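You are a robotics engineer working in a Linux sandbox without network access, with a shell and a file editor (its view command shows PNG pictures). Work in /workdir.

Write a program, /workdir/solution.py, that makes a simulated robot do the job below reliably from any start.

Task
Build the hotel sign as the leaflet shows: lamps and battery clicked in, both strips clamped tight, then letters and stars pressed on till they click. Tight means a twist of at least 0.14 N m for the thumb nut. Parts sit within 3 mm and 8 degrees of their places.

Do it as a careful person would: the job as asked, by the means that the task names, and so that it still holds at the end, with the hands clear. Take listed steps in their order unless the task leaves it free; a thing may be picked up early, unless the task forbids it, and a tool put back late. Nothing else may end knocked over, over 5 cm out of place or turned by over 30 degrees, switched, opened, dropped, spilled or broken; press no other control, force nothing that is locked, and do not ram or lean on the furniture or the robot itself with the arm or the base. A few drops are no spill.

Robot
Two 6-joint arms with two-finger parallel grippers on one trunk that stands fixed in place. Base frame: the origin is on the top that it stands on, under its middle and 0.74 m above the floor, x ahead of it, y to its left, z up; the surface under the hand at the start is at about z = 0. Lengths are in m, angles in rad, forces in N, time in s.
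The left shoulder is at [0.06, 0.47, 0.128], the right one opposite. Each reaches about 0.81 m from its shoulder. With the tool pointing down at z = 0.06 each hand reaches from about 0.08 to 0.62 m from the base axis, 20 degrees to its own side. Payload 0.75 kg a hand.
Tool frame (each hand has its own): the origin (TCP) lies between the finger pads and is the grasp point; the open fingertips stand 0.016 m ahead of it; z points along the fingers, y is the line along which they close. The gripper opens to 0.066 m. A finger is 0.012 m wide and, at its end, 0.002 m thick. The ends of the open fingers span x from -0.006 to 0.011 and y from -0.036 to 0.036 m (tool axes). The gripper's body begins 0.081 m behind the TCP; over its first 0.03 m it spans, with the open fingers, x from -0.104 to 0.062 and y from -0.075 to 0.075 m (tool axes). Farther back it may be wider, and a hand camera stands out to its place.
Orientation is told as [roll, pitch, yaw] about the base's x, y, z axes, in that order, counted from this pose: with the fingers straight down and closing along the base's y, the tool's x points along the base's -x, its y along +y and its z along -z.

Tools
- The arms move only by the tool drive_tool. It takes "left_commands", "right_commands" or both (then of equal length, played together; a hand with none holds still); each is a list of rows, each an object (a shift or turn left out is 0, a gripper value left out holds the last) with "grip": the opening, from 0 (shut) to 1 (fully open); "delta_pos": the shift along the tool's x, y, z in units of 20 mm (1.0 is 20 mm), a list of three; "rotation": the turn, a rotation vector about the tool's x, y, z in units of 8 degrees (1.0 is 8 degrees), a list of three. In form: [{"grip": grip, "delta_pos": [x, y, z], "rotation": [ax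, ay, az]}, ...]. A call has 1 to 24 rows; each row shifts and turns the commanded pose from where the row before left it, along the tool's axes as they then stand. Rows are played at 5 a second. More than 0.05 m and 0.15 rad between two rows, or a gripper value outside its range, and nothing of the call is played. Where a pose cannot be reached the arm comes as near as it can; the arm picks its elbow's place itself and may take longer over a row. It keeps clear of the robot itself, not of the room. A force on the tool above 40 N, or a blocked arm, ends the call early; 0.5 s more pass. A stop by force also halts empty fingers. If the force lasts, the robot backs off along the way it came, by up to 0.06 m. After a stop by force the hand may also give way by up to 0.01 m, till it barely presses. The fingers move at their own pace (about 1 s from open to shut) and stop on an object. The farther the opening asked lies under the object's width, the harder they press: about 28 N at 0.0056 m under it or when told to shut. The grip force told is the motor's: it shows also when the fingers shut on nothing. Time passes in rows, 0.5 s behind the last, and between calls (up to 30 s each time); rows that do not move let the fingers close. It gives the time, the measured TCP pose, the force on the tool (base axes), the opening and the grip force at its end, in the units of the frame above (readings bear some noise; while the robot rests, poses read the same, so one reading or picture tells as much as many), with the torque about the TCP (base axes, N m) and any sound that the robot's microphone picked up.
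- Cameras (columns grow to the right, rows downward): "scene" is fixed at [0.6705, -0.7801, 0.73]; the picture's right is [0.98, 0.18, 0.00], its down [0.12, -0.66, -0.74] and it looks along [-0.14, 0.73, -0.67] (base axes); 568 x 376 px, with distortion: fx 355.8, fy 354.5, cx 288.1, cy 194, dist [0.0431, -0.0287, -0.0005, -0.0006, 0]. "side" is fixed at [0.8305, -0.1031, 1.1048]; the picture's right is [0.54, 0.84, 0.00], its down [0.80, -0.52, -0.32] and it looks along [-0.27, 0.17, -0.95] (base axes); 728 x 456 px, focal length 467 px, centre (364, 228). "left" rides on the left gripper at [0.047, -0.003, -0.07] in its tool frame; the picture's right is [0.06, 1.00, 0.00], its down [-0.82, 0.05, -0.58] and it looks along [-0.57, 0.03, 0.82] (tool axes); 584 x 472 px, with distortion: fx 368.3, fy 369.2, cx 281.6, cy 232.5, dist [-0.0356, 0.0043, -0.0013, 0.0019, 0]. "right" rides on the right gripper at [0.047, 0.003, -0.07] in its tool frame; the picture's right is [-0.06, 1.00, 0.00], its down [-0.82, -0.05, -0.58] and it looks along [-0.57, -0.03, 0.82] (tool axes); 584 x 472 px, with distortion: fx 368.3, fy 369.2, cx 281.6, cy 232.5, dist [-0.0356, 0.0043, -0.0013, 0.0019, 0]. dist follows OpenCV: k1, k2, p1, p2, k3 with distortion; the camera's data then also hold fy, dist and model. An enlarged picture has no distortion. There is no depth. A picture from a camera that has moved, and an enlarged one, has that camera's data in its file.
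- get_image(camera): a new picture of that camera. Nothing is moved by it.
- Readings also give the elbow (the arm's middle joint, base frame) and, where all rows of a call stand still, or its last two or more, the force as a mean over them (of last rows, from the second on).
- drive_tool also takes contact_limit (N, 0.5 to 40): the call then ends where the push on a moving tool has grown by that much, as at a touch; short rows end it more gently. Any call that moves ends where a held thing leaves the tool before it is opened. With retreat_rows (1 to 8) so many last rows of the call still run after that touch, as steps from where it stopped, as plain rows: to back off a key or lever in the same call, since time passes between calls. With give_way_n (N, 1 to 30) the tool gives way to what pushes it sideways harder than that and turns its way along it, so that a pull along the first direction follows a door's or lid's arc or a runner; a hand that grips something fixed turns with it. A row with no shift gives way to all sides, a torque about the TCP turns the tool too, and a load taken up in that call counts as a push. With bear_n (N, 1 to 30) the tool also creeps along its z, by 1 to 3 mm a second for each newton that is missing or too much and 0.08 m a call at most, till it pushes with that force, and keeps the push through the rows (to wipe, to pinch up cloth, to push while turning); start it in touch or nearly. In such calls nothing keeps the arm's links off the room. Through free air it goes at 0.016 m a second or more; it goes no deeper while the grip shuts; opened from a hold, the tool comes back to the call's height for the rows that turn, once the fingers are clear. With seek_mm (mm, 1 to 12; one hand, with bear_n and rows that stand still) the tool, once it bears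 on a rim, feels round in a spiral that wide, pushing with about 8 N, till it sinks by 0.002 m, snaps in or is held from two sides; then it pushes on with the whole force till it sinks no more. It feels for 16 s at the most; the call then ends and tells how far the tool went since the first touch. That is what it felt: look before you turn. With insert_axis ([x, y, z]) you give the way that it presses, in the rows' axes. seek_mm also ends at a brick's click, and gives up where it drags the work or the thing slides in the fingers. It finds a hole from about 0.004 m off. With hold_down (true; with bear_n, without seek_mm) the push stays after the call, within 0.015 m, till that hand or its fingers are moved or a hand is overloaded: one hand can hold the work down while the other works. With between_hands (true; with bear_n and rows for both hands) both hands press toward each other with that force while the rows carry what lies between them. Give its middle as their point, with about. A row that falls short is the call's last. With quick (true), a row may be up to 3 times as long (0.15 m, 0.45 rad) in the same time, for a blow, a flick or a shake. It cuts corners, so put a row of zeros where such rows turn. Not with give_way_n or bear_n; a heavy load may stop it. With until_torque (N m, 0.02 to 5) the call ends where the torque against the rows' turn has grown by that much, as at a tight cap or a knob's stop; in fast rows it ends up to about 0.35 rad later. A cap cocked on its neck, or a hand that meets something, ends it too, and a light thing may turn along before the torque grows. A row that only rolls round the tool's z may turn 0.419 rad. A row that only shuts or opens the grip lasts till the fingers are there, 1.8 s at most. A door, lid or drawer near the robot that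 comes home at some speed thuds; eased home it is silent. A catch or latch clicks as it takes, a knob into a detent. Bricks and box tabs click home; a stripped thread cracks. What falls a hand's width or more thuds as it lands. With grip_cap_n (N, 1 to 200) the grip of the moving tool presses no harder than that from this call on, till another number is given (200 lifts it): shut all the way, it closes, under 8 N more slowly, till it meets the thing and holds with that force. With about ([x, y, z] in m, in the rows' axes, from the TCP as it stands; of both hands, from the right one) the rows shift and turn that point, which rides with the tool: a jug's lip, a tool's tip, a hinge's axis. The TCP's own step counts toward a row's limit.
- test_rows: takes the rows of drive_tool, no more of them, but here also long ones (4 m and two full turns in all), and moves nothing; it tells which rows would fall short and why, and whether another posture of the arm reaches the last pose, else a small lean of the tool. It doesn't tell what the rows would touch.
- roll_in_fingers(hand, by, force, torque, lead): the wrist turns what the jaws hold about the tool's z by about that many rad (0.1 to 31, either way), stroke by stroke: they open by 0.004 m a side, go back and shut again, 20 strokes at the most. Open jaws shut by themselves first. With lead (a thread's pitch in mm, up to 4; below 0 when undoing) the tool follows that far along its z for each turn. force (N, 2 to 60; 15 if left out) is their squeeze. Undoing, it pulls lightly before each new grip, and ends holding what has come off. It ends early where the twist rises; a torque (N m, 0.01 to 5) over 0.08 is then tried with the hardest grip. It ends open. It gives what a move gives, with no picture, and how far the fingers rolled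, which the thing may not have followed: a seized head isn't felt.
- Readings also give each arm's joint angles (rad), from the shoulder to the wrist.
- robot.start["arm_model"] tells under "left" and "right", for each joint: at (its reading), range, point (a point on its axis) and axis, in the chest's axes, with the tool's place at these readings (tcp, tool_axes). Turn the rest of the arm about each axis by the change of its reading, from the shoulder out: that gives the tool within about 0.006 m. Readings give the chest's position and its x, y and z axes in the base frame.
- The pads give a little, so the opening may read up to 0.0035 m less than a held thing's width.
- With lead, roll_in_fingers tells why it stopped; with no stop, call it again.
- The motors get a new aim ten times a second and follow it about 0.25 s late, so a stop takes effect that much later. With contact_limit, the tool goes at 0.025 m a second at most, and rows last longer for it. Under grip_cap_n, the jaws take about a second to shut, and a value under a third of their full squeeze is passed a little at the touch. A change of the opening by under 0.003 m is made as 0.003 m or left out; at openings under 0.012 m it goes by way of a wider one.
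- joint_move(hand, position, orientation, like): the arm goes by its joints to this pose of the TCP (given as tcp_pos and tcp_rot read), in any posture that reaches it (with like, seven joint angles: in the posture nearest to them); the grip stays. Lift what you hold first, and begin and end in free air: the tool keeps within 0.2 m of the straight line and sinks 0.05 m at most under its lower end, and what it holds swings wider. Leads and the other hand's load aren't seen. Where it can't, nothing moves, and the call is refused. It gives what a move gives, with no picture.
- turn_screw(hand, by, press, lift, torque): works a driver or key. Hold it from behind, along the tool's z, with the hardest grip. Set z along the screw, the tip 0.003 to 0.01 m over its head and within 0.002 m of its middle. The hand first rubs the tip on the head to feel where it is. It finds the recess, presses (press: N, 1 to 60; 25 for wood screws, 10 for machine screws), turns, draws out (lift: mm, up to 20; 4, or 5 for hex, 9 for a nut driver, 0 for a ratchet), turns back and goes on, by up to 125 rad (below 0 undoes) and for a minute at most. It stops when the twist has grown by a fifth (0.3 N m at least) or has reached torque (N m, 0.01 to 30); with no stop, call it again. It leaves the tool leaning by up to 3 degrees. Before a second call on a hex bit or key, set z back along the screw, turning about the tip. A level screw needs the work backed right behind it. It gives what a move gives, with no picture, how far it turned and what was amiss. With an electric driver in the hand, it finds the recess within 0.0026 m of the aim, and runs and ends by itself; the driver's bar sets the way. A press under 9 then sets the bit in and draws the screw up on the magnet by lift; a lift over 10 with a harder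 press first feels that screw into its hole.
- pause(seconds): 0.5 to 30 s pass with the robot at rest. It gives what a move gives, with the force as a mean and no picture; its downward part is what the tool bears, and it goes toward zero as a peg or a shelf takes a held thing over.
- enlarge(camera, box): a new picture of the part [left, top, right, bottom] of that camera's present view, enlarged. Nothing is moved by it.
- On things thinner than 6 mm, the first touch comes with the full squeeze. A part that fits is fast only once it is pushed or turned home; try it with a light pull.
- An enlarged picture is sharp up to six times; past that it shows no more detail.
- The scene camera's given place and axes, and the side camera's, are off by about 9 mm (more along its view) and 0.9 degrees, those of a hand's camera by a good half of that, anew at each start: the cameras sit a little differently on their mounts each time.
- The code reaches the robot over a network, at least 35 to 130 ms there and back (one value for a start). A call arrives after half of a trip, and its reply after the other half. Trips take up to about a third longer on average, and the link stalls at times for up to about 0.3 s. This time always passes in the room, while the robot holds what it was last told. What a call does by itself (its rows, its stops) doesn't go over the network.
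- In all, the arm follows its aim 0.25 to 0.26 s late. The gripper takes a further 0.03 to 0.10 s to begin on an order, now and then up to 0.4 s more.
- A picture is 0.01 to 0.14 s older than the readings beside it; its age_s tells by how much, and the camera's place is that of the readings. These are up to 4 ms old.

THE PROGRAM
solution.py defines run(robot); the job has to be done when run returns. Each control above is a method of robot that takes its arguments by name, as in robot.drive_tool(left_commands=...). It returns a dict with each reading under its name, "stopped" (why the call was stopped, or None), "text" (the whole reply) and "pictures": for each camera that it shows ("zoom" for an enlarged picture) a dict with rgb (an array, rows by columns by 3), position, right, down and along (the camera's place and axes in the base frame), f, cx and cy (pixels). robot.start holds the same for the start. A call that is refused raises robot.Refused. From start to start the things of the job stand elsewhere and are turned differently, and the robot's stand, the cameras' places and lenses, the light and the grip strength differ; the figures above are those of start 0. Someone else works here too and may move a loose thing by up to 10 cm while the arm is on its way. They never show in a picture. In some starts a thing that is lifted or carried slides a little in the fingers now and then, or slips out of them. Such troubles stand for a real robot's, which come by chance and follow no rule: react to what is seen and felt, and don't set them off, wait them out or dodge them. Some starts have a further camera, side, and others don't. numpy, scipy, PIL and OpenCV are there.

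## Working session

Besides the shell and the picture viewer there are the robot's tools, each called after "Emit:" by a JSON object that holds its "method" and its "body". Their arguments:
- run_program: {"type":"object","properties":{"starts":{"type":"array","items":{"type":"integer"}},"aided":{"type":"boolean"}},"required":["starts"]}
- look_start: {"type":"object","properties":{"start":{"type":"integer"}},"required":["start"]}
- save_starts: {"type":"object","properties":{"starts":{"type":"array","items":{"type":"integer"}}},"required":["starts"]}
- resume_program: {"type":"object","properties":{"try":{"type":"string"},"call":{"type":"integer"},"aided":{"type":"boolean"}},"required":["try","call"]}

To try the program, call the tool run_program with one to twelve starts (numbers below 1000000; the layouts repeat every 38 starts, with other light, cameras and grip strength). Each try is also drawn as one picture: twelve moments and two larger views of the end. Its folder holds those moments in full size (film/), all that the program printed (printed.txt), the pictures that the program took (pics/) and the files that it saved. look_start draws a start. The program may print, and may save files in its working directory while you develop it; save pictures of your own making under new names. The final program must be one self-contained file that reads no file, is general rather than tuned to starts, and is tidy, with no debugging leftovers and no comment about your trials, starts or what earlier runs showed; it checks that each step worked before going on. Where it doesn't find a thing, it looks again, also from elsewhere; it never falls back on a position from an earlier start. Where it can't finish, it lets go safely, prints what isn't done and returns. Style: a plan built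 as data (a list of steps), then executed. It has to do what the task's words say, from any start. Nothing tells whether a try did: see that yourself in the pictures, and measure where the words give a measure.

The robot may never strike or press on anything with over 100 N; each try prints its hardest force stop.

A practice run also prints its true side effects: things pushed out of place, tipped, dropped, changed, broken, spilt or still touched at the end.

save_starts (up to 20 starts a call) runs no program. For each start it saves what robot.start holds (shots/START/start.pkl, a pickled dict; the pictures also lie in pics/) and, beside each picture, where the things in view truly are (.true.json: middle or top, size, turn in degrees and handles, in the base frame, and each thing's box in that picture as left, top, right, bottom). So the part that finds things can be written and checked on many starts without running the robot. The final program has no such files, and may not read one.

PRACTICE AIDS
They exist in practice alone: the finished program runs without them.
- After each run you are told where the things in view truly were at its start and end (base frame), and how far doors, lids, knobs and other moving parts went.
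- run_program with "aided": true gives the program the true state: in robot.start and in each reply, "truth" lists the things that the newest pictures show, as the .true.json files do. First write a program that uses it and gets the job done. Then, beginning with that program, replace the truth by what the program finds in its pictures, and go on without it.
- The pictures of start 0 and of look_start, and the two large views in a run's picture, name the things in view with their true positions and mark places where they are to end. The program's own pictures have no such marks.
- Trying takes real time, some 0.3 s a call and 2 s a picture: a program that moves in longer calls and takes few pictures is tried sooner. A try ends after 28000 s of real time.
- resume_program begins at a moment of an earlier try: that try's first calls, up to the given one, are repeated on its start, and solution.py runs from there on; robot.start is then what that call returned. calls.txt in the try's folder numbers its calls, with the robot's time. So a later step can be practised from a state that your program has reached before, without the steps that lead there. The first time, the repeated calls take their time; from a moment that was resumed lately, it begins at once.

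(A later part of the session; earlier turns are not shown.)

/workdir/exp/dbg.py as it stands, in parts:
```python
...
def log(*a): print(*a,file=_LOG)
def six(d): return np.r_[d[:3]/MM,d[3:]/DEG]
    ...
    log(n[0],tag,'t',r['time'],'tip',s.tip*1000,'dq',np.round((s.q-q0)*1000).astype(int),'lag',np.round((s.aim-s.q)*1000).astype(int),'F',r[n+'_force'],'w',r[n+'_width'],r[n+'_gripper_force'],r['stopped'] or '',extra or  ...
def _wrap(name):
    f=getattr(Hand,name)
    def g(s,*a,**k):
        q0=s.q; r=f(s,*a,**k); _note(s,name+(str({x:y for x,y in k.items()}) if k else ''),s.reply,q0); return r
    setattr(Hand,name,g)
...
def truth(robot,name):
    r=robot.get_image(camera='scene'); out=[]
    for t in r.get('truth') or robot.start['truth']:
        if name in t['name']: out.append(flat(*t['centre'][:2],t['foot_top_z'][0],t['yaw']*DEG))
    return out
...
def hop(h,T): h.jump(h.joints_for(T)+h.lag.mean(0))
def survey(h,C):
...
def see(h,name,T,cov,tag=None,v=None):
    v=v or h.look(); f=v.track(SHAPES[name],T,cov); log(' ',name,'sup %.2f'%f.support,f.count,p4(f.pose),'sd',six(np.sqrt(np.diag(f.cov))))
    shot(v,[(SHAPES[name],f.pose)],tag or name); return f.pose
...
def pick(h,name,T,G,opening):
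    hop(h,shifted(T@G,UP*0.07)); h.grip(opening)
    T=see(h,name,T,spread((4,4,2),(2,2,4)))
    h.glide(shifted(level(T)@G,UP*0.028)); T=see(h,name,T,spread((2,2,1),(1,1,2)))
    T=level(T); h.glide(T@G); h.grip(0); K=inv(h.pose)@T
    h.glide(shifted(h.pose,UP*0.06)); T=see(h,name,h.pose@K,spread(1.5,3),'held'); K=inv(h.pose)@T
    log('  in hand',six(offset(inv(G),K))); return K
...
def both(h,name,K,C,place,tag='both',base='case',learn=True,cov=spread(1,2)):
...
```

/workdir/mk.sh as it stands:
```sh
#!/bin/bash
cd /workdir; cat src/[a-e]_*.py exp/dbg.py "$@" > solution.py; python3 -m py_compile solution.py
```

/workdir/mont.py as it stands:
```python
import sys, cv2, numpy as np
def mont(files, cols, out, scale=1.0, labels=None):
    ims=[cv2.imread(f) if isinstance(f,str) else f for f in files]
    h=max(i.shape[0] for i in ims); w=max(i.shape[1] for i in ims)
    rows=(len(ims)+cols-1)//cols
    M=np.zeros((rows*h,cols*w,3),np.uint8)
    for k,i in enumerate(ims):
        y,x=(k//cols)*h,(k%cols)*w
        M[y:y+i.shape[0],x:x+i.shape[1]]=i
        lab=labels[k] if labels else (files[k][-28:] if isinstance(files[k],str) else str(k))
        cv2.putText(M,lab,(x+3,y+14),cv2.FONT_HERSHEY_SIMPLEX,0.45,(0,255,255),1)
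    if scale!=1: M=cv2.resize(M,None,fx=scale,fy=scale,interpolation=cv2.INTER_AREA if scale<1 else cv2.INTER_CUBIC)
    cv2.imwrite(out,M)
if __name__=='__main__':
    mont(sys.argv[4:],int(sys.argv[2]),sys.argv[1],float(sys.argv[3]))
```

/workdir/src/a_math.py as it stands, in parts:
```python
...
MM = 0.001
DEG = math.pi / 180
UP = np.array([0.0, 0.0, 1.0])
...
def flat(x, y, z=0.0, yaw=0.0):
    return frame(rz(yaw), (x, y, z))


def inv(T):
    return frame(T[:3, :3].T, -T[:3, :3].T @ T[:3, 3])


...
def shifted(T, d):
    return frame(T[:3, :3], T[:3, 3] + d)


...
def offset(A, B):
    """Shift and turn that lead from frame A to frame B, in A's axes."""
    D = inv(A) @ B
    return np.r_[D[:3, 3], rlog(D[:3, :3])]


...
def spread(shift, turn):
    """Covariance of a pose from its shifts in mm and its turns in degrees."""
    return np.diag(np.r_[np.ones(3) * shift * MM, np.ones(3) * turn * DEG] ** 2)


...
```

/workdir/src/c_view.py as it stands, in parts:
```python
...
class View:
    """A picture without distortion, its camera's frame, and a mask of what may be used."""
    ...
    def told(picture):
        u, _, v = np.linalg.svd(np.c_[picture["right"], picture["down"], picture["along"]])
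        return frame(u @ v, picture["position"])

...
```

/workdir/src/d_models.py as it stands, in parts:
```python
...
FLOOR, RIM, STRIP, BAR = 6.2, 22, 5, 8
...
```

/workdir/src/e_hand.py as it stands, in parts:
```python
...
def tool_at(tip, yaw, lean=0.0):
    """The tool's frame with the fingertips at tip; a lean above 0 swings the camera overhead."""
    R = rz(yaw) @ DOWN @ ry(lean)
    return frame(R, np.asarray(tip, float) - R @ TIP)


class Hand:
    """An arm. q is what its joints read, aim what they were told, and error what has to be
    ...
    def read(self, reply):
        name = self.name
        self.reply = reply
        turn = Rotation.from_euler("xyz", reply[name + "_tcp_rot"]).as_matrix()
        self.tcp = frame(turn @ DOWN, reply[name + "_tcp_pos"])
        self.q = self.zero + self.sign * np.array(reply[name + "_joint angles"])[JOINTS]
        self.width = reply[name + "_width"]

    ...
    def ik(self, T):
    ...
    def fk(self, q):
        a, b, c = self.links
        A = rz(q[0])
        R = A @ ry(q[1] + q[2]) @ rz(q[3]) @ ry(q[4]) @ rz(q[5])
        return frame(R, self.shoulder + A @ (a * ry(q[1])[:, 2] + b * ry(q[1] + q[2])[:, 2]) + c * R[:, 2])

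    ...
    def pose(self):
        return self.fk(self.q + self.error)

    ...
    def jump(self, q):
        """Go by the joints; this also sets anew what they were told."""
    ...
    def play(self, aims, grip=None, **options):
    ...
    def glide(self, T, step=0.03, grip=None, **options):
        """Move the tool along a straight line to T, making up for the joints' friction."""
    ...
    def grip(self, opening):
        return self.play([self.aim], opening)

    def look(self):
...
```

View /workdir/tmp/m.png

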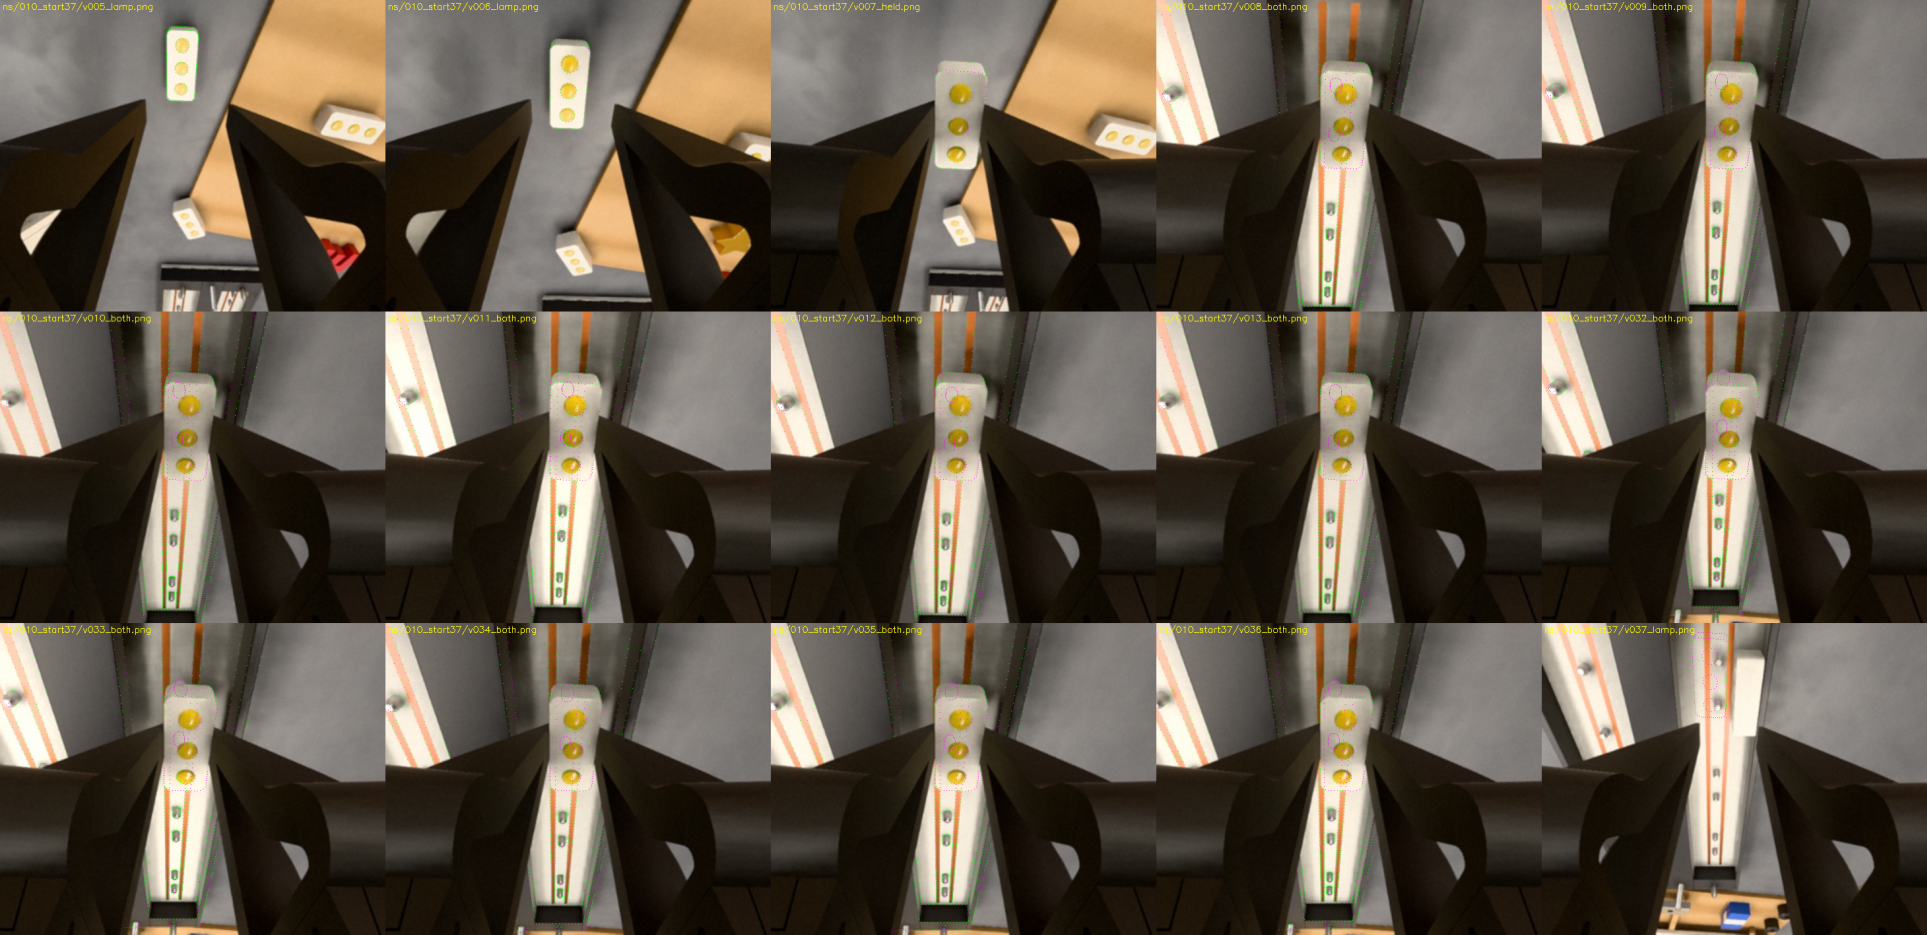

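```bash
cd /workdir && cat > exp/e5.py <<'E'
def choose(h,T,target,zt,yaws=(0,math.pi),flips=(0,math.pi)):
    best=None
    for y in yaws:
      for fl in flips:
        for lean in range(-30,26,5):
            G=tool_at((0,0,zt),y,lean*DEG); P=target@flat(0,0,0,fl)
            room=min(h.room(T@G),h.room(P@G),h.room(shifted(P@G,UP*0.05)),h.room(shifted(T@G,UP*0.06)))
            el=min(h.ik(T@G)[2],h.ik(P@G)[2])
            c=abs(lean)*(1.3 if lean<0 else 1)+60*max(0,0.8-el)
            if room>0 and (best is None or c<best[0]): best=(c,G,fl,lean,el)
    log('choose',best and best[2:]); return best
def run(robot):
    L=Hand(robot,'left')
    C=truth(robot,'case')[0]; lamps=truth(robot,'lamp module')
    C=survey(L,C)
    for i in range(3):
        q=L.q.copy(); t=L.tcp.copy(); L.look(); log('look dq',(L.q-q)*1000,six(offset(t,L.tcp)),'fk',six(offset(t,L.fk(q))))
    for (x,y),off in zip(((76,-35),(-30,35),(0,-35),(-76,-35)),((0,0),(0,2),(2,0),(0,0))):
        place=flat(x*MM,y*MM,FLOOR*MM)
        opts=[(choose(L,T,C@place,0.003),i) for i,T in enumerate(lamps)]; opts=[o for o in opts if o[0]]
        if not opts: continue
        (c,G,fl,lean,el),i=min(opts,key=lambda o:o[0][0]); T=lamps.pop(i); place=place@flat(0,0,0,fl)
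        log('LAMP',x,y,lean,el)
        K=pick(L,'lamp',T,G,0.034)
        hop(L,shifted(C@place,UP*0.05)@inv(K))
        P=lambda z:C@place@flat(off[0]*MM,off[1]*MM,z*MM)@inv(K)
        L.glide(P(22)); K,C,d=both(L,'lamp',K,C,place)
        L.glide(P(12)); q=L.q.copy(); t=L.tcp.copy(); K,C,d=both(L,'lamp',K,C,place); log('look dq',(L.q-q)*1000,six(offset(t,L.tcp)),'fk',six(offset(t,L.fk(q))))
        axis=(L.tcp[:3,:3].T@-UP*0+L.pose[:3,:3].T@-UP).tolist()
        r=L.play([L.aim]*3,bear_n=22,seek_mm=4,insert_axis=axis); log(r['text'].replace('\n',' | ')[:900])
        K,C,d=both(L,'lamp',K,C,place,learn=False)
        L.grip(0.024); L.glide(shifted(L.pose,UP*0.05)); L.jump(L.q+L.lag.mean(0)); see(L,'lamp',C@place,spread(2,3))
E
./mk.sh exp/e5.py; python3 - <<'E'
import cv2
a=cv2.imread('/workdir/runs/009_start3/v007_case.png')[50:140,410:500]; b=cv2.imread('/workdir/runs/010_start37/v011_both.png')[90:180,0:90]
c=cv2.imread('/workdir/runs/009_start3/v006_case.png')[290:380,365:455]
import numpy as np
cv2.imwrite('/workdir/tmp/m.png',cv2.resize(np.hstack([a,b,c]),None,fx=5,fy=5,interpolation=cv2.INTER_CUBIC))
E
```

```text
(no output)
```

Emit:
{"method": "run_program", "body": {"starts": [37], "aided": true}}

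```text
start 37: the program ran to its end; ended at 109 s after 73 calls; force stops 0; side effects: none; picture: runs/011_start37/film.png
truly, at the start (base frame, m): light box case middle [0.471, 0.017, 0.024], turned 102.0 degrees; letter strip middle [0.53, -0.293, 0.022], turned 180.0 degrees; star strip middle [0.53, -0.375, 0.022], turned 180.0 degrees; clamp bar middle [0.393, -0.227, 0.016], turned -104.0 degrees; clamp bar middle [0.46, -0.177, 0.02], turned 90.0 degrees; lamp module middle [0.386, 0.241, 0.013], turned -53.0 degrees; lamp module middle [0.341, 0.373, 0.007], turned 104.0 degrees; lamp module middle [0.465, 0.369, 0.013], turned 4.0 degrees; lamp module middle [0.502, 0.46, 0.013], turned 78.0 degrees; battery pack middle [0.585, -0.205, 0.014], turned 90.0 degrees; thumb nut middle [0.65, -0.23, 0.013], turned 90.0 degrees; thumb nut middle [0.65, -0.178, 0.013], turned 90.0 degrees; h-shaped letter middle [0.567, 0.345, 0.013], turned 90.0 degrees; o-shaped letter middle [0.646, 0.232, 0.013], turned -127.0 degrees; t-shaped letter middle [0.642, 0.425, 0.013], turned 90.0 degrees; e-shaped letter middle [0.553, 0.227, 0.013], turned 90.0 degrees
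truly, at the end (base frame, m): light box case middle [0.475, 0.053, 0.024], turned 101.0 degrees; letter strip middle [0.53, -0.293, 0.022], turned 180.0 degrees; star strip middle [0.53, -0.375, 0.022], turned 180.0 degrees; clamp bar middle [0.393, -0.227, 0.016], turned -104.0 degrees; clamp bar middle [0.46, -0.177, 0.02], turned 90.0 degrees; lamp module middle [0.495, 0.134, 0.016], turned 102.0 degrees; lamp module middle [0.447, 0.017, 0.014], turned 101.0 degrees; lamp module middle [0.515, 0.036, 0.013], turned 105.0 degrees; lamp module middle [0.502, 0.46, 0.013], turned 78.0 degrees; battery pack middle [0.585, -0.205, 0.014], turned 90.0 degrees; thumb nut middle [0.65, -0.23, 0.013], turned 90.0 degrees; thumb nut middle [0.65, -0.178, 0.013], turned 90.0 degrees; h-shaped letter middle [0.567, 0.345, 0.013], turned 90.0 degrees; o-shaped letter middle [0.646, 0.232, 0.013], turned -127.0 degrees; t-shaped letter middle [0.642, 0.425, 0.013], turned 90.0 degrees; e-shaped letter middle [0.553, 0.227, 0.013], turned 90.0 degrees
```

View /workdir/tmp/m.png

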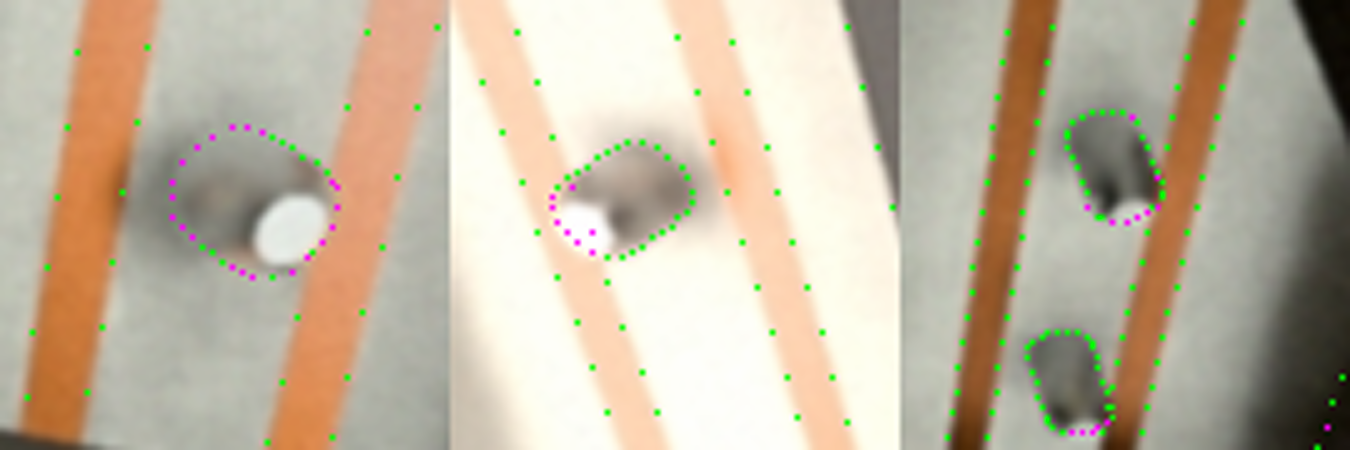

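```bash
cd /workdir && grep -v "shot" runs/011_start37/log.txt | sed -n '9,200p' | grep -v "^  lamp\|in hand\|choose" | cut -c1-700 | awk '/LAMP/{n=0} {n++; if(n<2||n>7||NR<5) print}'; python3 mont.py tmp/m.png 4 0.66 $(ls runs/011_start37/v*both.png | sed -n '2p;3p;5p;6p;8p;9p') $(ls runs/011_start37/v*lamp.png | sed -n '3p;6p')
```

```text
look dq [-1.4 -0.9  1.5  0.4 -0.7 -9.3] [ 0.2 -0.6 -0.1 -0.  -0.  -0.4] fk [-0.2 -0.2 -0.5 -0.  -0.   0. ]
look dq [-0.1 -0.2  0.4  0.  -0.1 -0.3] [ 0.1 -0.1 -0.  -0.   0.  -0. ] fk [-0.2 -0.2 -0.5 -0.  -0.   0. ]
look dq [-0.  -0.   0.   0.  -0.1 -0. ] [-0.  0. -0. -0. -0. -0.] fk [-0.2 -0.2 -0.5 -0.  -0.   0. ]
LAMP 76 -35 5 0.8096902286885702
l jump t 18.2 tip [489.5  98.8  64.7] dq [  -63   498  -820   -75   188 -2750] lag [ -4 -10  -7   4  -2  -5] F [-6.4, 5.7, -0.9] w 0.0172 33.2  
l play t 19.2 tip [490.2  97.5  28.2] dq [ -4  38  51   7 -80  -5] lag [ -3 -12  11   0  -6   0] F [1.5, -0.1, 3.6] w 0.0172 33.5  
  both sup 0.87 0.79 rel [ 1.1 -1.4 20.  -0.2 -1.1 -0.4] K [ 2.8  0.  18.1] case [471.4  16.1  -0.2 102.5   0.2]
l play t 20.2 tip [489.2  96.3  21.7] dq [  1  -8  39 -13 -45   1] lag [  4 -39   6  -4  -7   0] F [9.4, -7.9, -0.1] w 0.0172 32.9  
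  both sup 0.90 0.78 rel [-0.8 -0.8 11.8 -0.4  0.2  0.1] K [ 2.8 -0.  18.2] case [471.   15.7  -0.3 101.9   0.4]
look dq [ -0.7   6.7 -12.1   3.6   4.   -0.8] [ 1.1 -1.2  0.3  0.2 -0.1  0.1] fk [0.4 0.1 0.2 0.1 0.1 0.1]
l play{'bear_n': 22, 'seek_mm': 4, 'insert_axis': [-0.07564395950082531, 0.004289705371526788, 0.9971256640057276]} t 38.2 tip [484.7  96.4  13.2] dq [  -6  -61  144   -1 -133  -34] lag [  11   15 -126   -7  122   35] F [-6.4, 10.6, 10.0] w 0.0172 33.3  [('the left tool went since the first touch', [-0.0057, 0.0004, -0.0039])]
time: 38.2 | left_tcp_pos: [0.484, 0.1009, 0.0269] | left_tcp_rot: [-0.049, 0.106, 1.824] | left_force: [-6.4, 10.6, 10.0] | left_mean force: [0.11, 1.53, 10.97] | left_moment: [-0.05, -0.22, -0.13] | left_width: 0.0172 | left_gripper_force: 33.3 | left_joint angles: [0.709, 0.759, 0.0, 1.08, 0.023, 1.187, 2.527] | left_elbow: [0.2498, 0.308, 0.3049] | right_tcp_pos: [0.3874, -0.6274, 0.2013] | right_tcp_rot: [0.014, 0.035, 0.002] | right_force: [0.8, -0.1, 0.0] | right_mean force: [0.4, -0.23, 0.01] | right_moment: [0.01, -0.01, 0.02] | right_width: 0.066 | right_gripper_force: 0.0 | right_joint angles: [-0.447, 0.042, 0.0, 1.611, -0.003, 1.527, -0.449] | right_elbow: [0.125, -0.5009, 0.425
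  both sup 0.90 0.79 rel [-0.  -0.   4.2 -2.2  3.1  1. ] K [ 2.8 -0.  17.9] case [468.4  15.4  -0.3 102.6   0.6]
l play t 40.8 tip [484.7  96.4  13.2] dq [ 0 -4  8 -3 -3  0] lag [  11   15 -126   -7  122   35] F [-0.6, -0.1, -0.6] w 0.0241 0.1  
l play t 41.7 tip [475.1  99.8  23.7] dq [-10 -43  42   9   9 -54] lag [  21  -40 -146   -5  130   46] F [1.8, 0.8, -3.2] w 0.0244 0.1  
l jump t 42.5 tip [474.4  98.9  24.8] dq [-2 -2  0  0  1  0] lag [  2 -21  -5  -2   0   1] F [0.2, -0.5, -0.3] w 0.0241 0.0  
LAMP -30 35 20 0.775649349059127
l jump t 53.4 tip [439.8 -19.   59.8] dq [ -769   930 -1386   264   229  -959] lag [ -1  -4 -19  -2   4  -8] F [-10.8, 11.6, -1.8] w 0.0172 33.2  
l play t 54.3 tip [437.9 -19.8  24.1] dq [ -2  36  52 -11 -77   6] lag [-4 -2 -4  1 -3 -2] F [1.9, -1.5, 2.3] w 0.0172 32.9  
  both sup 0.86 0.86 rel [ 1.5 -0.3 15.6  0.7 -1.6 -1. ] K [ 3.9  0.2 17.7] case [466.5  14.9   0.1 103.7   0.3]
l play t 55.4 tip [437.7 -20.6  14.8] dq [ -3  -9  53  -6 -61  -9] lag [ -7 -47  10   1 -17  -6] F [9.2, -9.9, 0.8] w 0.0172 33.4  
  both sup 0.93 0.87 rel [ 0.   0.6  6.9  0.5 -0.9  0.1] K [ 3.9  0.2 17.7] case [466.4  15.2   0.1 103.8   0.3]
look dq [ -0.1   5.1 -10.8   4.8   4.   -2.9] [ 1.2 -1.3  0.1  0.2 -0.   0. ] fk [ 0.2  0.1 -0.1  0.1  0.  -0. ]
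l play{'bear_n': 22, 'seek_mm': 4, 'insert_axis': [-0.346277546583568, 0.011349463481852864, 0.9380634575607021]} t 72.2 tip [440.2 -22.8   8.9] dq [   5  -52  149  -48 -189   52] lag [ -12    0 -128   44  168  -55] F [-1.3, 3.0, 2.2] w 0.0172 32.6 stopped in row 3 (left hand): it sank and bears again, or is held from two sides; the commanded pose is now the measured one [('the left tool went since the first touch', [0.0002, -0.0001, -0.0046])]
time: 72.2 | left_tcp_pos: [0.4364, -0.0148, 0.0202] | left_tcp_rot: [-0.058, 0.44, 1.808] | left_force: [-1.3, 3.0, 2.2] | left_mean force: [0.75, -1.37, 10.83] | left_moment: [-0.28, 0.02, 0.0] | left_width: 0.0172 | left_gripper_force: 32.6 | left_joint angles: [0.864, 0.763, 0.0, 1.159, 0.195, 0.808, 2.578] | left_elbow: [0.222, 0.2799, 0.3039] | right_tcp_pos: [0.3874, -0.6275, 0.2015] | right_tcp_rot: [0.012, 0.035, 0.002] | right_force: [0.9, 0.2, 0.9] | right_mean force: [0.02, -0.11, -0.04] | right_moment: [0.03, 0.03, 0.01] | right_width: 0.066 | right_gripper_force: 0.0 | right_joint angles: [-0.447, 0.04, 0.0, 1.611, -0.003, 1.527, -0.449] | right_elbow: [0.125, -0.5009, 0.4251] 
  both sup 0.91 0.87 rel [-0.2 -0.5  2.1 -1.1  2.9 -0.1] K [ 3.7  0.1 16.9] case [467.6  14.3  -0.1 104.    0.3]
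l play t 73.4 tip [440.5 -22.9  10.1] dq [ 0 -5  9 -4 -6  0] lag [ -12    2 -128   43  168  -52] F [0.5, 0.9, 0.3] w 0.0238 0.1  
l play t 74.4 tip [439.  -23.3  40. ] dq [  2 -80  68 -31 -54  35] lag [ -14  -17 -150   54  184  -72] F [7.8, -8.3, -2.9] w 0.0244 0.0  
l jump t 75.2 tip [438.2 -22.9  40.4] dq [ 0 -2  2 -2  2  0] lag [ -1 -18  -8   2  -1  -2] F [-2.5, 2.2, -0.2] w 0.0244 0.1  
LAMP 0 -35 25 0.829605302939406
l jump t 85.4 tip [500.9  23.4  67.3] dq [ -515   161  -289  -171  -653 -2180] lag [ -2  -3 -21   2   3  -4] F [-10.6, 9.6, -0.5] w 0.0172 33.3  
l play t 86.3 tip [501.9  23.5  29. ] dq [  0  45  43  -9 -75  26] lag [-2 -8  7 -5 -7  1] F [1.8, -0.7, 3.9] w 0.0172 33.1  
  both sup 0.84 0.56 rel [-3.4 11.7 18.4 -0.4 -1.1  1.8] K [ 1.4  0.2 18.4] case [479.4  23.    0.1 101.5   0.3]
l play t 87.4 tip [512.7  30.9  21.9] dq [ 33  23 -16 -48  10  82] lag [  1  -7 -12  -2   1   2] F [-11.9, 8.7, 0.1] w 0.0172 32.5  
  both sup 0.87 0.49 rel [ 2.7 -1.3 13.3 -0.3 -0.4 -0.1] K [ 1.3  0.1 18.4] case [479.7  22.   -0.2 101.3   0.3]
look dq [  0.1   5.2 -10.8   2.2   4.2  -0.7] [ 1.  -1.1  0.2  0.1  0.   0.1] fk [-0.5  0.3  0.6 -0.1 -0.   0. ]
l play{'bear_n': 22, 'seek_mm': 4, 'insert_axis': [-0.4321403639599586, 0.008760352669987436, 0.901763806136425]} t 105.6 tip [517.6  33.7   9.7] dq [ -1  -7  62   9 -79 -21] lag [  2  -5 -63 -13  76  24] F [4.3, 1.1, 6.9] w 0.0172 33.0  [('the left tool went since the first touch', [-0.0012, 0.004, -0.0082])]
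time: 105.6 | left_tcp_pos: [0.5129, 0.0416, 0.0203] | left_tcp_rot: [-0.035, 0.44, 1.806] | left_force: [4.3, 1.1, 6.9] | left_mean force: [-0.39, -0.16, 10.85] | left_moment: [-0.42, -0.22, 0.25] | left_width: 0.0172 | left_gripper_force: 33.0 | left_joint angles: [0.682, 0.834, 0.0, 1.023, 0.293, 0.929, 2.361] | left_elbow: [0.2631, 0.3041, 0.285] | right_tcp_pos: [0.3874, -0.6274, 0.2016] | right_tcp_rot: [0.012, 0.035, 0.002] | right_force: [0.5, -0.7, -0.3] | right_mean force: [0.12, -0.04, 0.04] | right_moment: [-0.01, 0.03, 0.05] | right_width: 0.066 | right_gripper_force: 0.3 | right_joint angles: [-0.447, 0.04, 0.0, 1.611, -0.003, 1.527, -0.449] | right_elbow: [0.125, -0.5009, 0.42
  both sup 0.91 0.47 rel [ 1.8 -0.6  2.1 -1.1 -3.1  3.3] K [ 1.6  0.1 16.2] case [483.9  26.9   0.3 100.9   0.3]
l play t 107.7 tip [517.8  33.5  10.4] dq [ 0 -5 10 -5 -6  3] lag [  2  -5 -61 -13  75  24] F [-4.1, 3.0, -1.8] w 0.0238 0.1  
l play t 108.6 tip [509.3  36.8  33.2] dq [-16 -92 100  31 -52 -65] lag [  18   -4 -190   -4  179   14] F [7.3, -5.7, -2.4] w 0.0241 0.2  
l jump t 109.4 tip [509.1  37.3  32.9] dq [ 0  0  0  2  2 -3] lag [ -1 -23  -5  -3  -2   2] F [-2.9, 1.6, -1.7] w 0.0241 0.1  
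```

View /workdir/tmp/m.png

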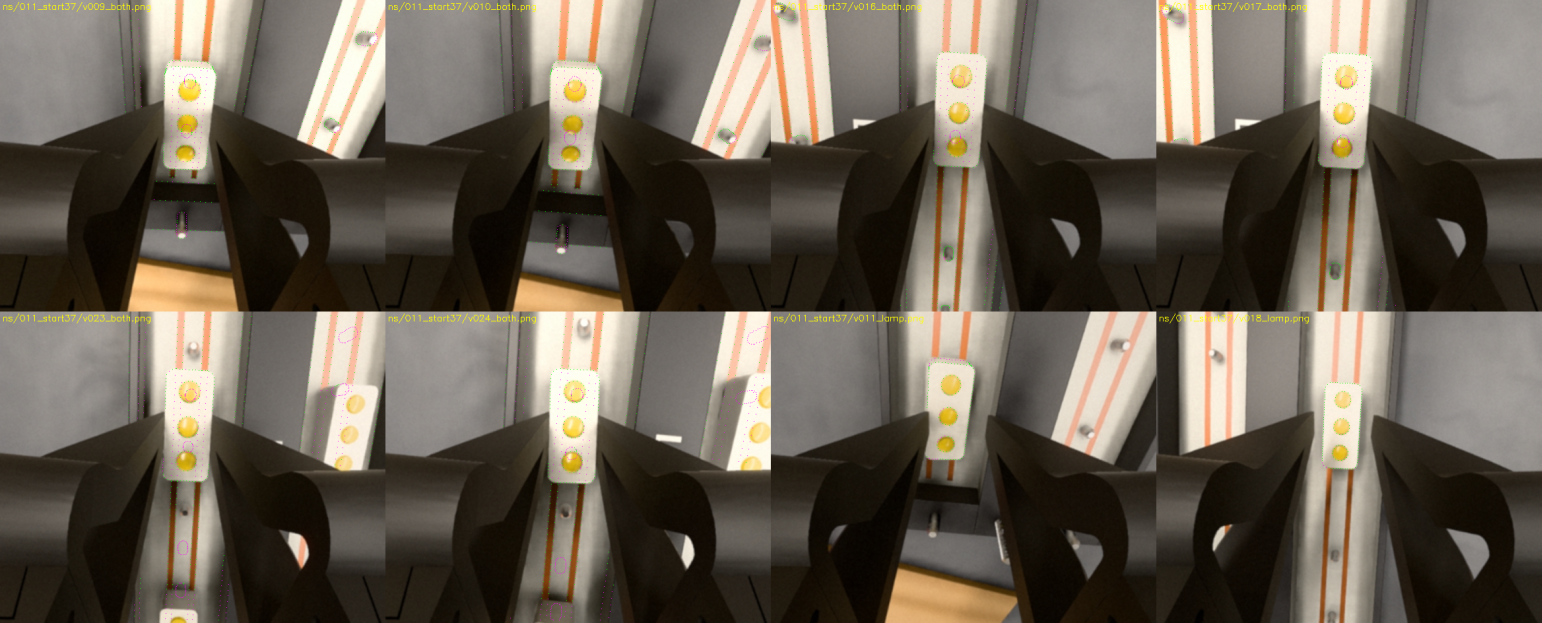

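```bash
cd /workdir && cat > exp/e6.py <<'E'
def run(robot):
    L=Hand(robot,'left'); log('told',six(offset(np.eye(4),L.told_mount)),'fk',six(offset(L.tcp,L.fk(L.q))))
    def chk(tag):
        L.read(robot.pause(seconds=0.5)); p=robot.get_image(camera='left')['pictures']['left']
        log(tag,'mount diff',six(offset(L.tcp@L.told_mount@inv(L.told_mount),View.told(p)@inv(L.told_mount))),'fk',six(offset(L.tcp,L.fk(L.q))),p.get('age_s'))
    chk('start'); L.grip(0.02); chk('shut')
    data=[]
    def step(d,n=2,rows=1):
        q0=L.q.copy(); a0=L.aim.copy()
        Hand.play.__closure__[0].cell_contents(L,[L.aim+d*(i+1)/rows for i in range(rows)]); out=[L.q.copy()]
        for _ in range(n): L.read(robot.pause(seconds=0.5)); out.append(L.q.copy())
        data.append((q0,a0,L.aim.copy(),out))
        I=lambda v:' '.join('%4d'%round(x*1000) for x in v)
        log('cmd',I(d),'| dq',I(out[0]-q0),'| later',I(out[-1]-out[0]),'| lag',I(L.aim-L.q))
    for T in (tool_at((0.44,0.06,0.08),-80*DEG,0),):
        hop(L,T); chk('there'); log(L.q)
        for j in range(6):
            s=(0.004,0.012,0.006,0.004,0.004,0.004)[j]
            for k in (1,1,1,1,1,-1,-1,-1,-1,-1,-1,-1):
                step(np.eye(6)[j]*s*k,1)
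            step(np.eye(6)[j]*s*2,1)
        chk('end')
    pickle.dump(data,open('steps.pkl','wb'))
E
sed -i 's/Hand.play.__closure__\[0\].cell_contents/_RAW["play"]/' exp/e6.py
sed -i 's/^def _wrap(name):/_RAW={}\ndef _wrap(name):\n    _RAW[name]=getattr(Hand,name)/' exp/dbg.py
./mk.sh exp/e6.py
```

```text
(no output)
```

Emit:
{"method": "run_program", "body": {"starts": [37]}}

```text
start 37: the program ran to its end; ended at 148 s after 166 calls; force stops 0; side effects: none; picture: runs/012_start37/film.png
truly, at the start (base frame, m): light box case middle [0.471, 0.017, 0.024], turned 102.0 degrees; letter strip middle [0.53, -0.293, 0.022], turned 180.0 degrees; star strip middle [0.53, -0.375, 0.022], turned 180.0 degrees; clamp bar middle [0.393, -0.227, 0.016], turned -104.0 degrees; clamp bar middle [0.46, -0.177, 0.02], turned 90.0 degrees; lamp module middle [0.386, 0.241, 0.013], turned -53.0 degrees; lamp module middle [0.341, 0.373, 0.007], turned 104.0 degrees; lamp module middle [0.465, 0.369, 0.013], turned 4.0 degrees; lamp module middle [0.502, 0.46, 0.013], turned 78.0 degrees; battery pack middle [0.585, -0.205, 0.014], turned 90.0 degrees; thumb nut middle [0.65, -0.23, 0.013], turned 90.0 degrees; thumb nut middle [0.65, -0.178, 0.013], turned 90.0 degrees; h-shaped letter middle [0.567, 0.345, 0.013], turned 90.0 degrees; o-shaped letter middle [0.646, 0.232, 0.013], turned -127.0 degrees; t-shaped letter middle [0.642, 0.425, 0.013], turned 90.0 degrees; e-shaped letter middle [0.553, 0.227, 0.013], turned 90.0 degrees
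truly, at the end (base frame, m): light box case middle [0.471, 0.017, 0.024], turned 102.0 degrees; letter strip middle [0.53, -0.293, 0.022], turned 180.0 degrees; star strip middle [0.53, -0.375, 0.022], turned 180.0 degrees; clamp bar middle [0.393, -0.227, 0.016], turned -104.0 degrees; clamp bar middle [0.46, -0.177, 0.02], turned 90.0 degrees; lamp module middle [0.386, 0.241, 0.013], turned -53.0 degrees; lamp module middle [0.341, 0.373, 0.007], turned 104.0 degrees; lamp module middle [0.465, 0.369, 0.013], turned 4.0 degrees; lamp module middle [0.502, 0.46, 0.013], turned 78.0 degrees; battery pack middle [0.585, -0.205, 0.014], turned 90.0 degrees; thumb nut middle [0.65, -0.23, 0.013], turned 90.0 degrees; thumb nut middle [0.65, -0.178, 0.013], turned 90.0 degrees; h-shaped letter middle [0.567, 0.345, 0.013], turned 90.0 degrees; o-shaped letter middle [0.646, 0.232, 0.013], turned -127.0 degrees; t-shaped letter middle [0.642, 0.425, 0.013], turned 90.0 degrees; e-shaped letter middle [0.553, 0.227, 0.013], turned 90.0 degrees
```

```bash
cd /workdir && cat runs/012_start37/log.txt | cut -c1-170
```

```text
told [ 46.3  -2.7 -70.3 -28.2 -26.3  83.6] fk [ 0.1  0.4  0.4 -0.1  0.2 -0. ]
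start mount diff [-0.1 -0.1 -0.1 -0.   0.  -0. ] fk [-0.3  0.1 -0.1 -0.   0.1 -0. ] 0.034
l play t 2.6 tip [351.2 351.9 262.6] dq [0 0 0 2 0 0] lag [ 0  0  2 -2  0  0] F [-4.1, 1.9, -3.4] w 0.0198 0.0  
shut mount diff [ 0.  -0.1  0.  -0.   0.  -0. ] fk [-0.2  0.5  0.2 -0.2  0.1 -0.1] 0.024
l jump t 5.5 tip [439.3  61.8  88.3] dq [-444  933 -825   -2 -127  947] lag [ -2  -2 -21   0   1   2] F [-11.2, 11.9, -2.2] w 0.0198 0.1  
there mount diff [1.1 0.9 0.2 0.1 0.1 0. ] fk [-0.4 -0.2 -0.2 -0.  -0.   0.1] 0.029
[-0.8  1.   0.5  0.   1.6  0.6]
cmd    4    0    0    0    0    0 | dq    0    4   -5    3    0    0 | later    0    0   -2    0    0    0 | lag    2   -6  -12   -3    3    0
cmd    4    0    0    0    0    0 | dq    2    3   -5    0    2    0 | later    0    0    0    0    0    0 | lag    4   -9   -7   -3    1    0
cmd    4    0    0    0    0    0 | dq    9    0    0   -1    0    0 | later    0    0    0   -2    0    0 | lag   -1   -9   -7    0    1    0
cmd    4    0    0    0    0    0 | dq    2    0    0    0    0    2 | later    0    0    0    0    0    0 | lag    1   -9   -7    0    1   -2
cmd    4    0    0    0    0    0 | dq    1    0    0    2    0   -2 | later    0    2    1    0    0    0 | lag    4  -11   -8   -2    1    0
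cmd   -4    0    0    0    0    0 | dq    0    0   -1   -2    2   -2 | later    0    0    0    0    0    0 | lag    0  -11   -7    0   -1    2
cmd   -4    0    0    0    0    0 | dq    0    0   -2    0    0    0 | later   -1    0    0    0    0    0 | lag   -3  -11   -5    0   -1    2
cmd   -4    0    0    0    0    0 | dq   -6    0    0    2    0    0 | later    0    2    2    0   -2    0 | lag   -1  -13   -7   -2    1    2
cmd   -4    0    0    0    0    0 | dq   -3    0    0    0   -2    0 | later    0    0    0    0    0    0 | lag   -2  -13   -7   -2    3    2
cmd   -4    0    0    0    0    0 | dq   -2    0    0   -2    0    2 | later    0    0    0    0    0    0 | lag   -4  -13   -7    0    3    0
cmd   -4    0    0    0    0    0 | dq   -3    0    0    0    0    0 | later    0    0    1    0    0    0 | lag   -5  -13   -8    0    3    0
cmd   -4    0    0    0    0    0 | dq   -7    0    0    2    0    0 | later    0    2    0    0    0    0 | lag   -2  -15   -8   -2    3    0
cmd    8    0    0    0    0    0 | dq    3    0   -5    0    7    0 | later    2    0   -2   -2    0    0 | lag    1  -15   -1    0   -4    0
cmd    0   12    0    0    0    0 | dq    0    3    2    0   -2    0 | later    0    2    0    0    0    0 | lag    1   -8   -3    0   -2    0
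cmd    0   12    0    0    0    0 | dq    0   15   -2    0    2    0 | later    2    0   -1    0    0    0 | lag   -1  -11    0    0   -4    0
cmd    0   12    0    0    0    0 | dq    0    2   10    0   -9    0 | later    0    4    4    0    0    0 | lag   -1   -5  -14    0    5    0
cmd    0   12    0    0    0    0 | dq    0   12   -2    0    6    0 | later    0    0   -2    0    0    0 | lag   -1   -5  -10    0   -1    0
cmd    0   12    0    0    0    0 | dq    0    9    4    0   -6    0 | later    0    7   -6    0    6    0 | lag   -1   -9   -8    0   -1    0
cmd    0  -12    0    0    0    0 | dq    0    0    0    0    0    0 | later    0    0   -3    0    1    0 | lag   -1  -21   -5    0   -2    0
cmd    0  -12    0    0    0    0 | dq    0    0   -2    0    6    0 | later    0    0    0    0    0    0 | lag   -1  -33   -3    0   -8    0
cmd    0  -12    0    0    0    0 | dq    0   -2   -3    2   -2    0 | later    0    0    0    0    0    0 | lag   -1  -43    0   -2   -6    0
cmd    0  -12    0    0    0    0 | dq    0   -2    1    0   -9    0 | later    0   -2    6    0   -2    0 | lag   -1  -51   -7   -2    5    0
cmd    0  -12    0    0    0    0 | dq    0   -5   -7    0    7    0 | later    0   -2    0    1    0    0 | lag   -1  -56    0   -3   -2    0
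cmd    0  -12    0    0    0    0 | dq    0  -12    1    0   -1    0 | later    0   -2    0    0    0    0 | lag   -1  -54   -1   -3   -1    0
cmd    0  -12    0    0    0    0 | dq    0   -7   -5    0    7    0 | later    0   -3    0    0    0    0 | lag   -1  -56    4   -3   -8    0
cmd    0   24    0    0    0    0 | dq    0   -2   12   -1  -11    0 | later    0    0    4    0   -2    0 | lag   -1  -30  -12   -2    5    0
cmd    0    0    6    0    0    0 | dq    0    0    7    0    0    0 | later    0    0   -2    0    4    0 | lag   -1  -30  -11   -2    1    0
cmd    0    0    6    0    0    0 | dq    0    0    0    0    0    0 | later    0   -1    2    0   -2    0 | lag   -1  -29   -7   -2    3    0
cmd    0    0    6    0    0    0 | dq    0    0    0    0    2    0 | later    0    0    0    0    0    0 | lag   -1  -29   -1   -2    1    0
cmd    0    0    6    0    0    0 | dq    0    0    5    0   -2    0 | later    0    0    0    0    0    0 | lag   -1  -29    0   -2    3    0
cmd    0    0    6    0    0    0 | dq    0    0    0    1   11    0 | later    0    0   -2    0    0    0 | lag   -1  -29    8   -3   -8    0
cmd    0    0   -6    0    0    0 | dq    0    0    0    0   -6    0 | later    0    0    0    0    0    0 | lag   -1  -29    2   -3   -2    0
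cmd    0    0   -6    0    0    0 | dq    0    0   -7    0    6    0 | later    0    0    0    0   -2    0 | lag   -1  -29    3   -3   -6    0
cmd    0    0   -6    0    0    0 | dq    0    0   -8    0    2    0 | later    0    0    5    0   -4    0 | lag   -1  -29    0   -3   -4    0
cmd    0    0   -6    0    0    0 | dq    0    0   -4    0    0    0 | later    0    0   -3    0    2    0 | lag   -1  -29    1   -3   -6    0
cmd    0    0   -6    0    0    0 | dq    0    0   -7    0    0    0 | later    0    0    0    0    0    0 | lag   -1  -29    2   -3   -6    0
cmd    0    0   -6    0    0    0 | dq    0    0    0    0    0    0 | later    0    0   -2    0    0    0 | lag   -1  -29   -2   -3   -6    0
cmd    0    0   -6    0    0    0 | dq    0    0   -5    0   -4    0 | later    0    0    0    0    0    0 | lag   -1  -29   -3   -3   -2    0
cmd    0    0   12    0    0    0 | dq    0    0   14   -3   -5    0 | later    0    0    0    0    2    0 | lag   -1  -29   -5    0    1    0
cmd    0    0    0    4    0    0 | dq    0    0    2    0    0    0 | later    0   -2    1    0    0    0 | lag   -1  -27   -8    4    1    0
cmd    0    0    0    4    0    0 | dq    0    0   14    5  -11    0 | later    0    0    2    2    0    0 | lag   -1  -27  -24    1   12    0
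cmd    0    0    0    4    0    0 | dq    0    0   -2    5    4    0 | later    0    0    0    0    0    0 | lag   -1  -27  -22    0    8    0
cmd    0    0    0    4    0    0 | dq    0    0   -5    0    5    0 | later    0    0   -3    0    0    0 | lag   -1  -27  -14    4    3    0
cmd    0    0    0    4    0    0 | dq    0    0   -2    5    0    0 | later    0    0   -2    2    0    0 | lag   -1  -27  -10    1    3    0
cmd    0    0    0   -4    0    0 | dq    0    0    0    0    0    0 | later    0   -2    0    0    0    0 | lag   -1  -25  -10   -3    3    0
cmd    0    0    0   -4    0    0 | dq    0    0   -2   -7    0    0 | later    0    0    0    0    0    0 | lag   -1  -25   -8    0    3    0
cmd    0    0    0   -4    0    0 | dq    0    0    0    0    0    0 | later    0    0    0    0    0    0 | lag   -1  -25   -8   -4    3    0
cmd    0    0    0   -4    0    0 | dq    0    0    0   -5    0    0 | later    0    0    0   -2    0    0 | lag   -1  -25   -8   -1    3    0
cmd    0    0    0   -4    0    0 | dq    0    0    0    0    0    0 | later    0    0    0    0    0    0 | lag   -1  -25   -8   -5    3    0
cmd    0    0    0   -4    0    0 | dq    0    0    0   -5    0    0 | later    0    0   -1    0    0    0 | lag   -1  -25   -7   -4    3    0
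cmd    0    0    0   -4    0    0 | dq    0    0    1    0   -2    0 | later    0    0    0   -2    0    0 | lag   -1  -25   -8   -6    5    0
cmd    0    0    0    8    0    0 | dq    0    0    0    0    4    0 | later    0    0   -1    2    0    0 | lag   -1  -25   -7    0    1    0
cmd    0    0    0    0    4    0 | dq    0    0    0    0    0    0 | later    0    0    0    0    2    0 | lag   -1  -25   -7    0    3    0
cmd    0    0    0    0    4    0 | dq    0    0    0    0    0    0 | later    0    0    0    0    0    0 | lag   -1  -25   -7    0    7    0
cmd    0    0    0    0    4    0 | dq    0    0    0    2   12    0 | later    0    0    0    0    0    0 | lag   -1  -25   -7   -2   -1    0
cmd    0    0    0    0    4    0 | dq    0    0    1    0    0    0 | later    0    0    2    0    0    0 | lag   -1  -25  -10   -2    3    0
cmd    0    0    0    0    4    0 | dq    0   -2    0    0    3    0 | later    0    0    0    0    0    0 | lag   -1  -23  -10   -2    4    0
cmd    0    0    0    0   -4    0 | dq    0    0    0    0   -1    0 | later    0    0    0    0    0    0 | lag   -1  -23  -10   -2    1    0
cmd    0    0    0    0   -4    0 | dq    0    0    0    0    0    0 | later    0    0    0    0    0    0 | lag   -1  -23  -10   -2   -3    0
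cmd    0    0    0    0   -4    0 | dq    0    0   -7    0   -2    0 | later    0    0    0    0   -4    0 | lag   -1  -23   -3   -2   -1    0
cmd    0    0    0    0   -4    0 | dq    0    0    0    0    0    0 | later    0    0    0    0    2    0 | lag   -1  -23   -3   -2   -7    0
cmd    0    0    0    0   -4    0 | dq    0    0    0    0   -5    0 | later    0    0   -2    0    0    0 | lag   -1  -23   -1   -2   -6    0
cmd    0    0    0    0   -4    0 | dq    0    0    0    0   -4    0 | later    0    0    0    0   -1    0 | lag   -1  -23   -1   -2   -5    0
cmd    0    0    0    0   -4    0 | dq    0    0   -5    0    0    0 | later    0    2    0    0    0    0 | lag   -1  -25    4   -2   -9    0
cmd    0    0    0    0    8    0 | dq    0    0    7    0   -4    0 | later    0   -2    4    0   -2    0 | lag   -1  -23   -7   -2    5    0
cmd    0    0    0    0    0    4 | dq    0    0    0    0    0    0 | later    0    0    0    0    0    0 | lag   -1  -23   -7   -2    5    4
cmd    0    0    0    0    0    4 | dq    0    0    0    0    4    5 | later    0    0   -2    0    0    0 | lag   -1  -23   -5   -2    1    3
cmd    0    0    0    0    0    4 | dq   -2    0    2    0    0    0 | later    0    0    0    0    0    0 | lag    1  -23   -7   -2    1    7
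cmd    0    0    0    0    0    4 | dq    0    0    0    0    0    5 | later    0    0   -2    0    0    0 | lag    1  -23   -5   -2    1    6
cmd    0    0    0    0    0    4 | dq    0    0    0    0    2    7 | later    0    0    0    0    0    0 | lag    1  -23   -5   -2   -1    3
cmd    0    0    0    0    0   -4 | dq    0    0   -2    0    0    0 | later    0    0    0    0    0    0 | lag    1  -23   -3   -2   -1   -1
cmd    0    0    0    0    0   -4 | dq    0    0    0    0    1   -5 | later    0    2   -2    0    0    0 | lag    1  -25   -1   -2   -2    0
cmd    0    0    0    0    0   -4 | dq    0    0    0    0    0    0 | later    0    0    0    0    0    0 | lag    1  -25   -1   -2   -2   -4
cmd    0    0    0    0    0   -4 | dq    0    0    0    0    0   -5 | later    0    0   -1    0    0    0 | lag    1  -25    0   -2   -2   -3
cmd    0    0    0    0    0   -4 | dq    0    0    0    1    0   -2 | later    0    0    0    0    0    0 | lag    1  -25    0   -3   -2   -5
cmd    0    0    0    0    0   -4 | dq    0    0    0    0    0   -5 | later    0    0    1    0    0    0 | lag    1  -25   -1   -3   -2   -4
cmd    0    0    0    0    0   -4 | dq    0    0    0    0    0   -5 | later    0    0    0    0    0    0 | lag    1  -25   -1   -3   -2   -3
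cmd    0    0    0    0    0    8 | dq    0    0   -1    0    0   -2 | later    0    0    0    0    0    0 | lag    1  -25    0   -3   -2    7
end mount diff [ 1.2  0.8 -0.2  0.   0.1 -0. ] fk [-0.3  0.1  0.3 -0.1  0.  -0. ] 0.019
```

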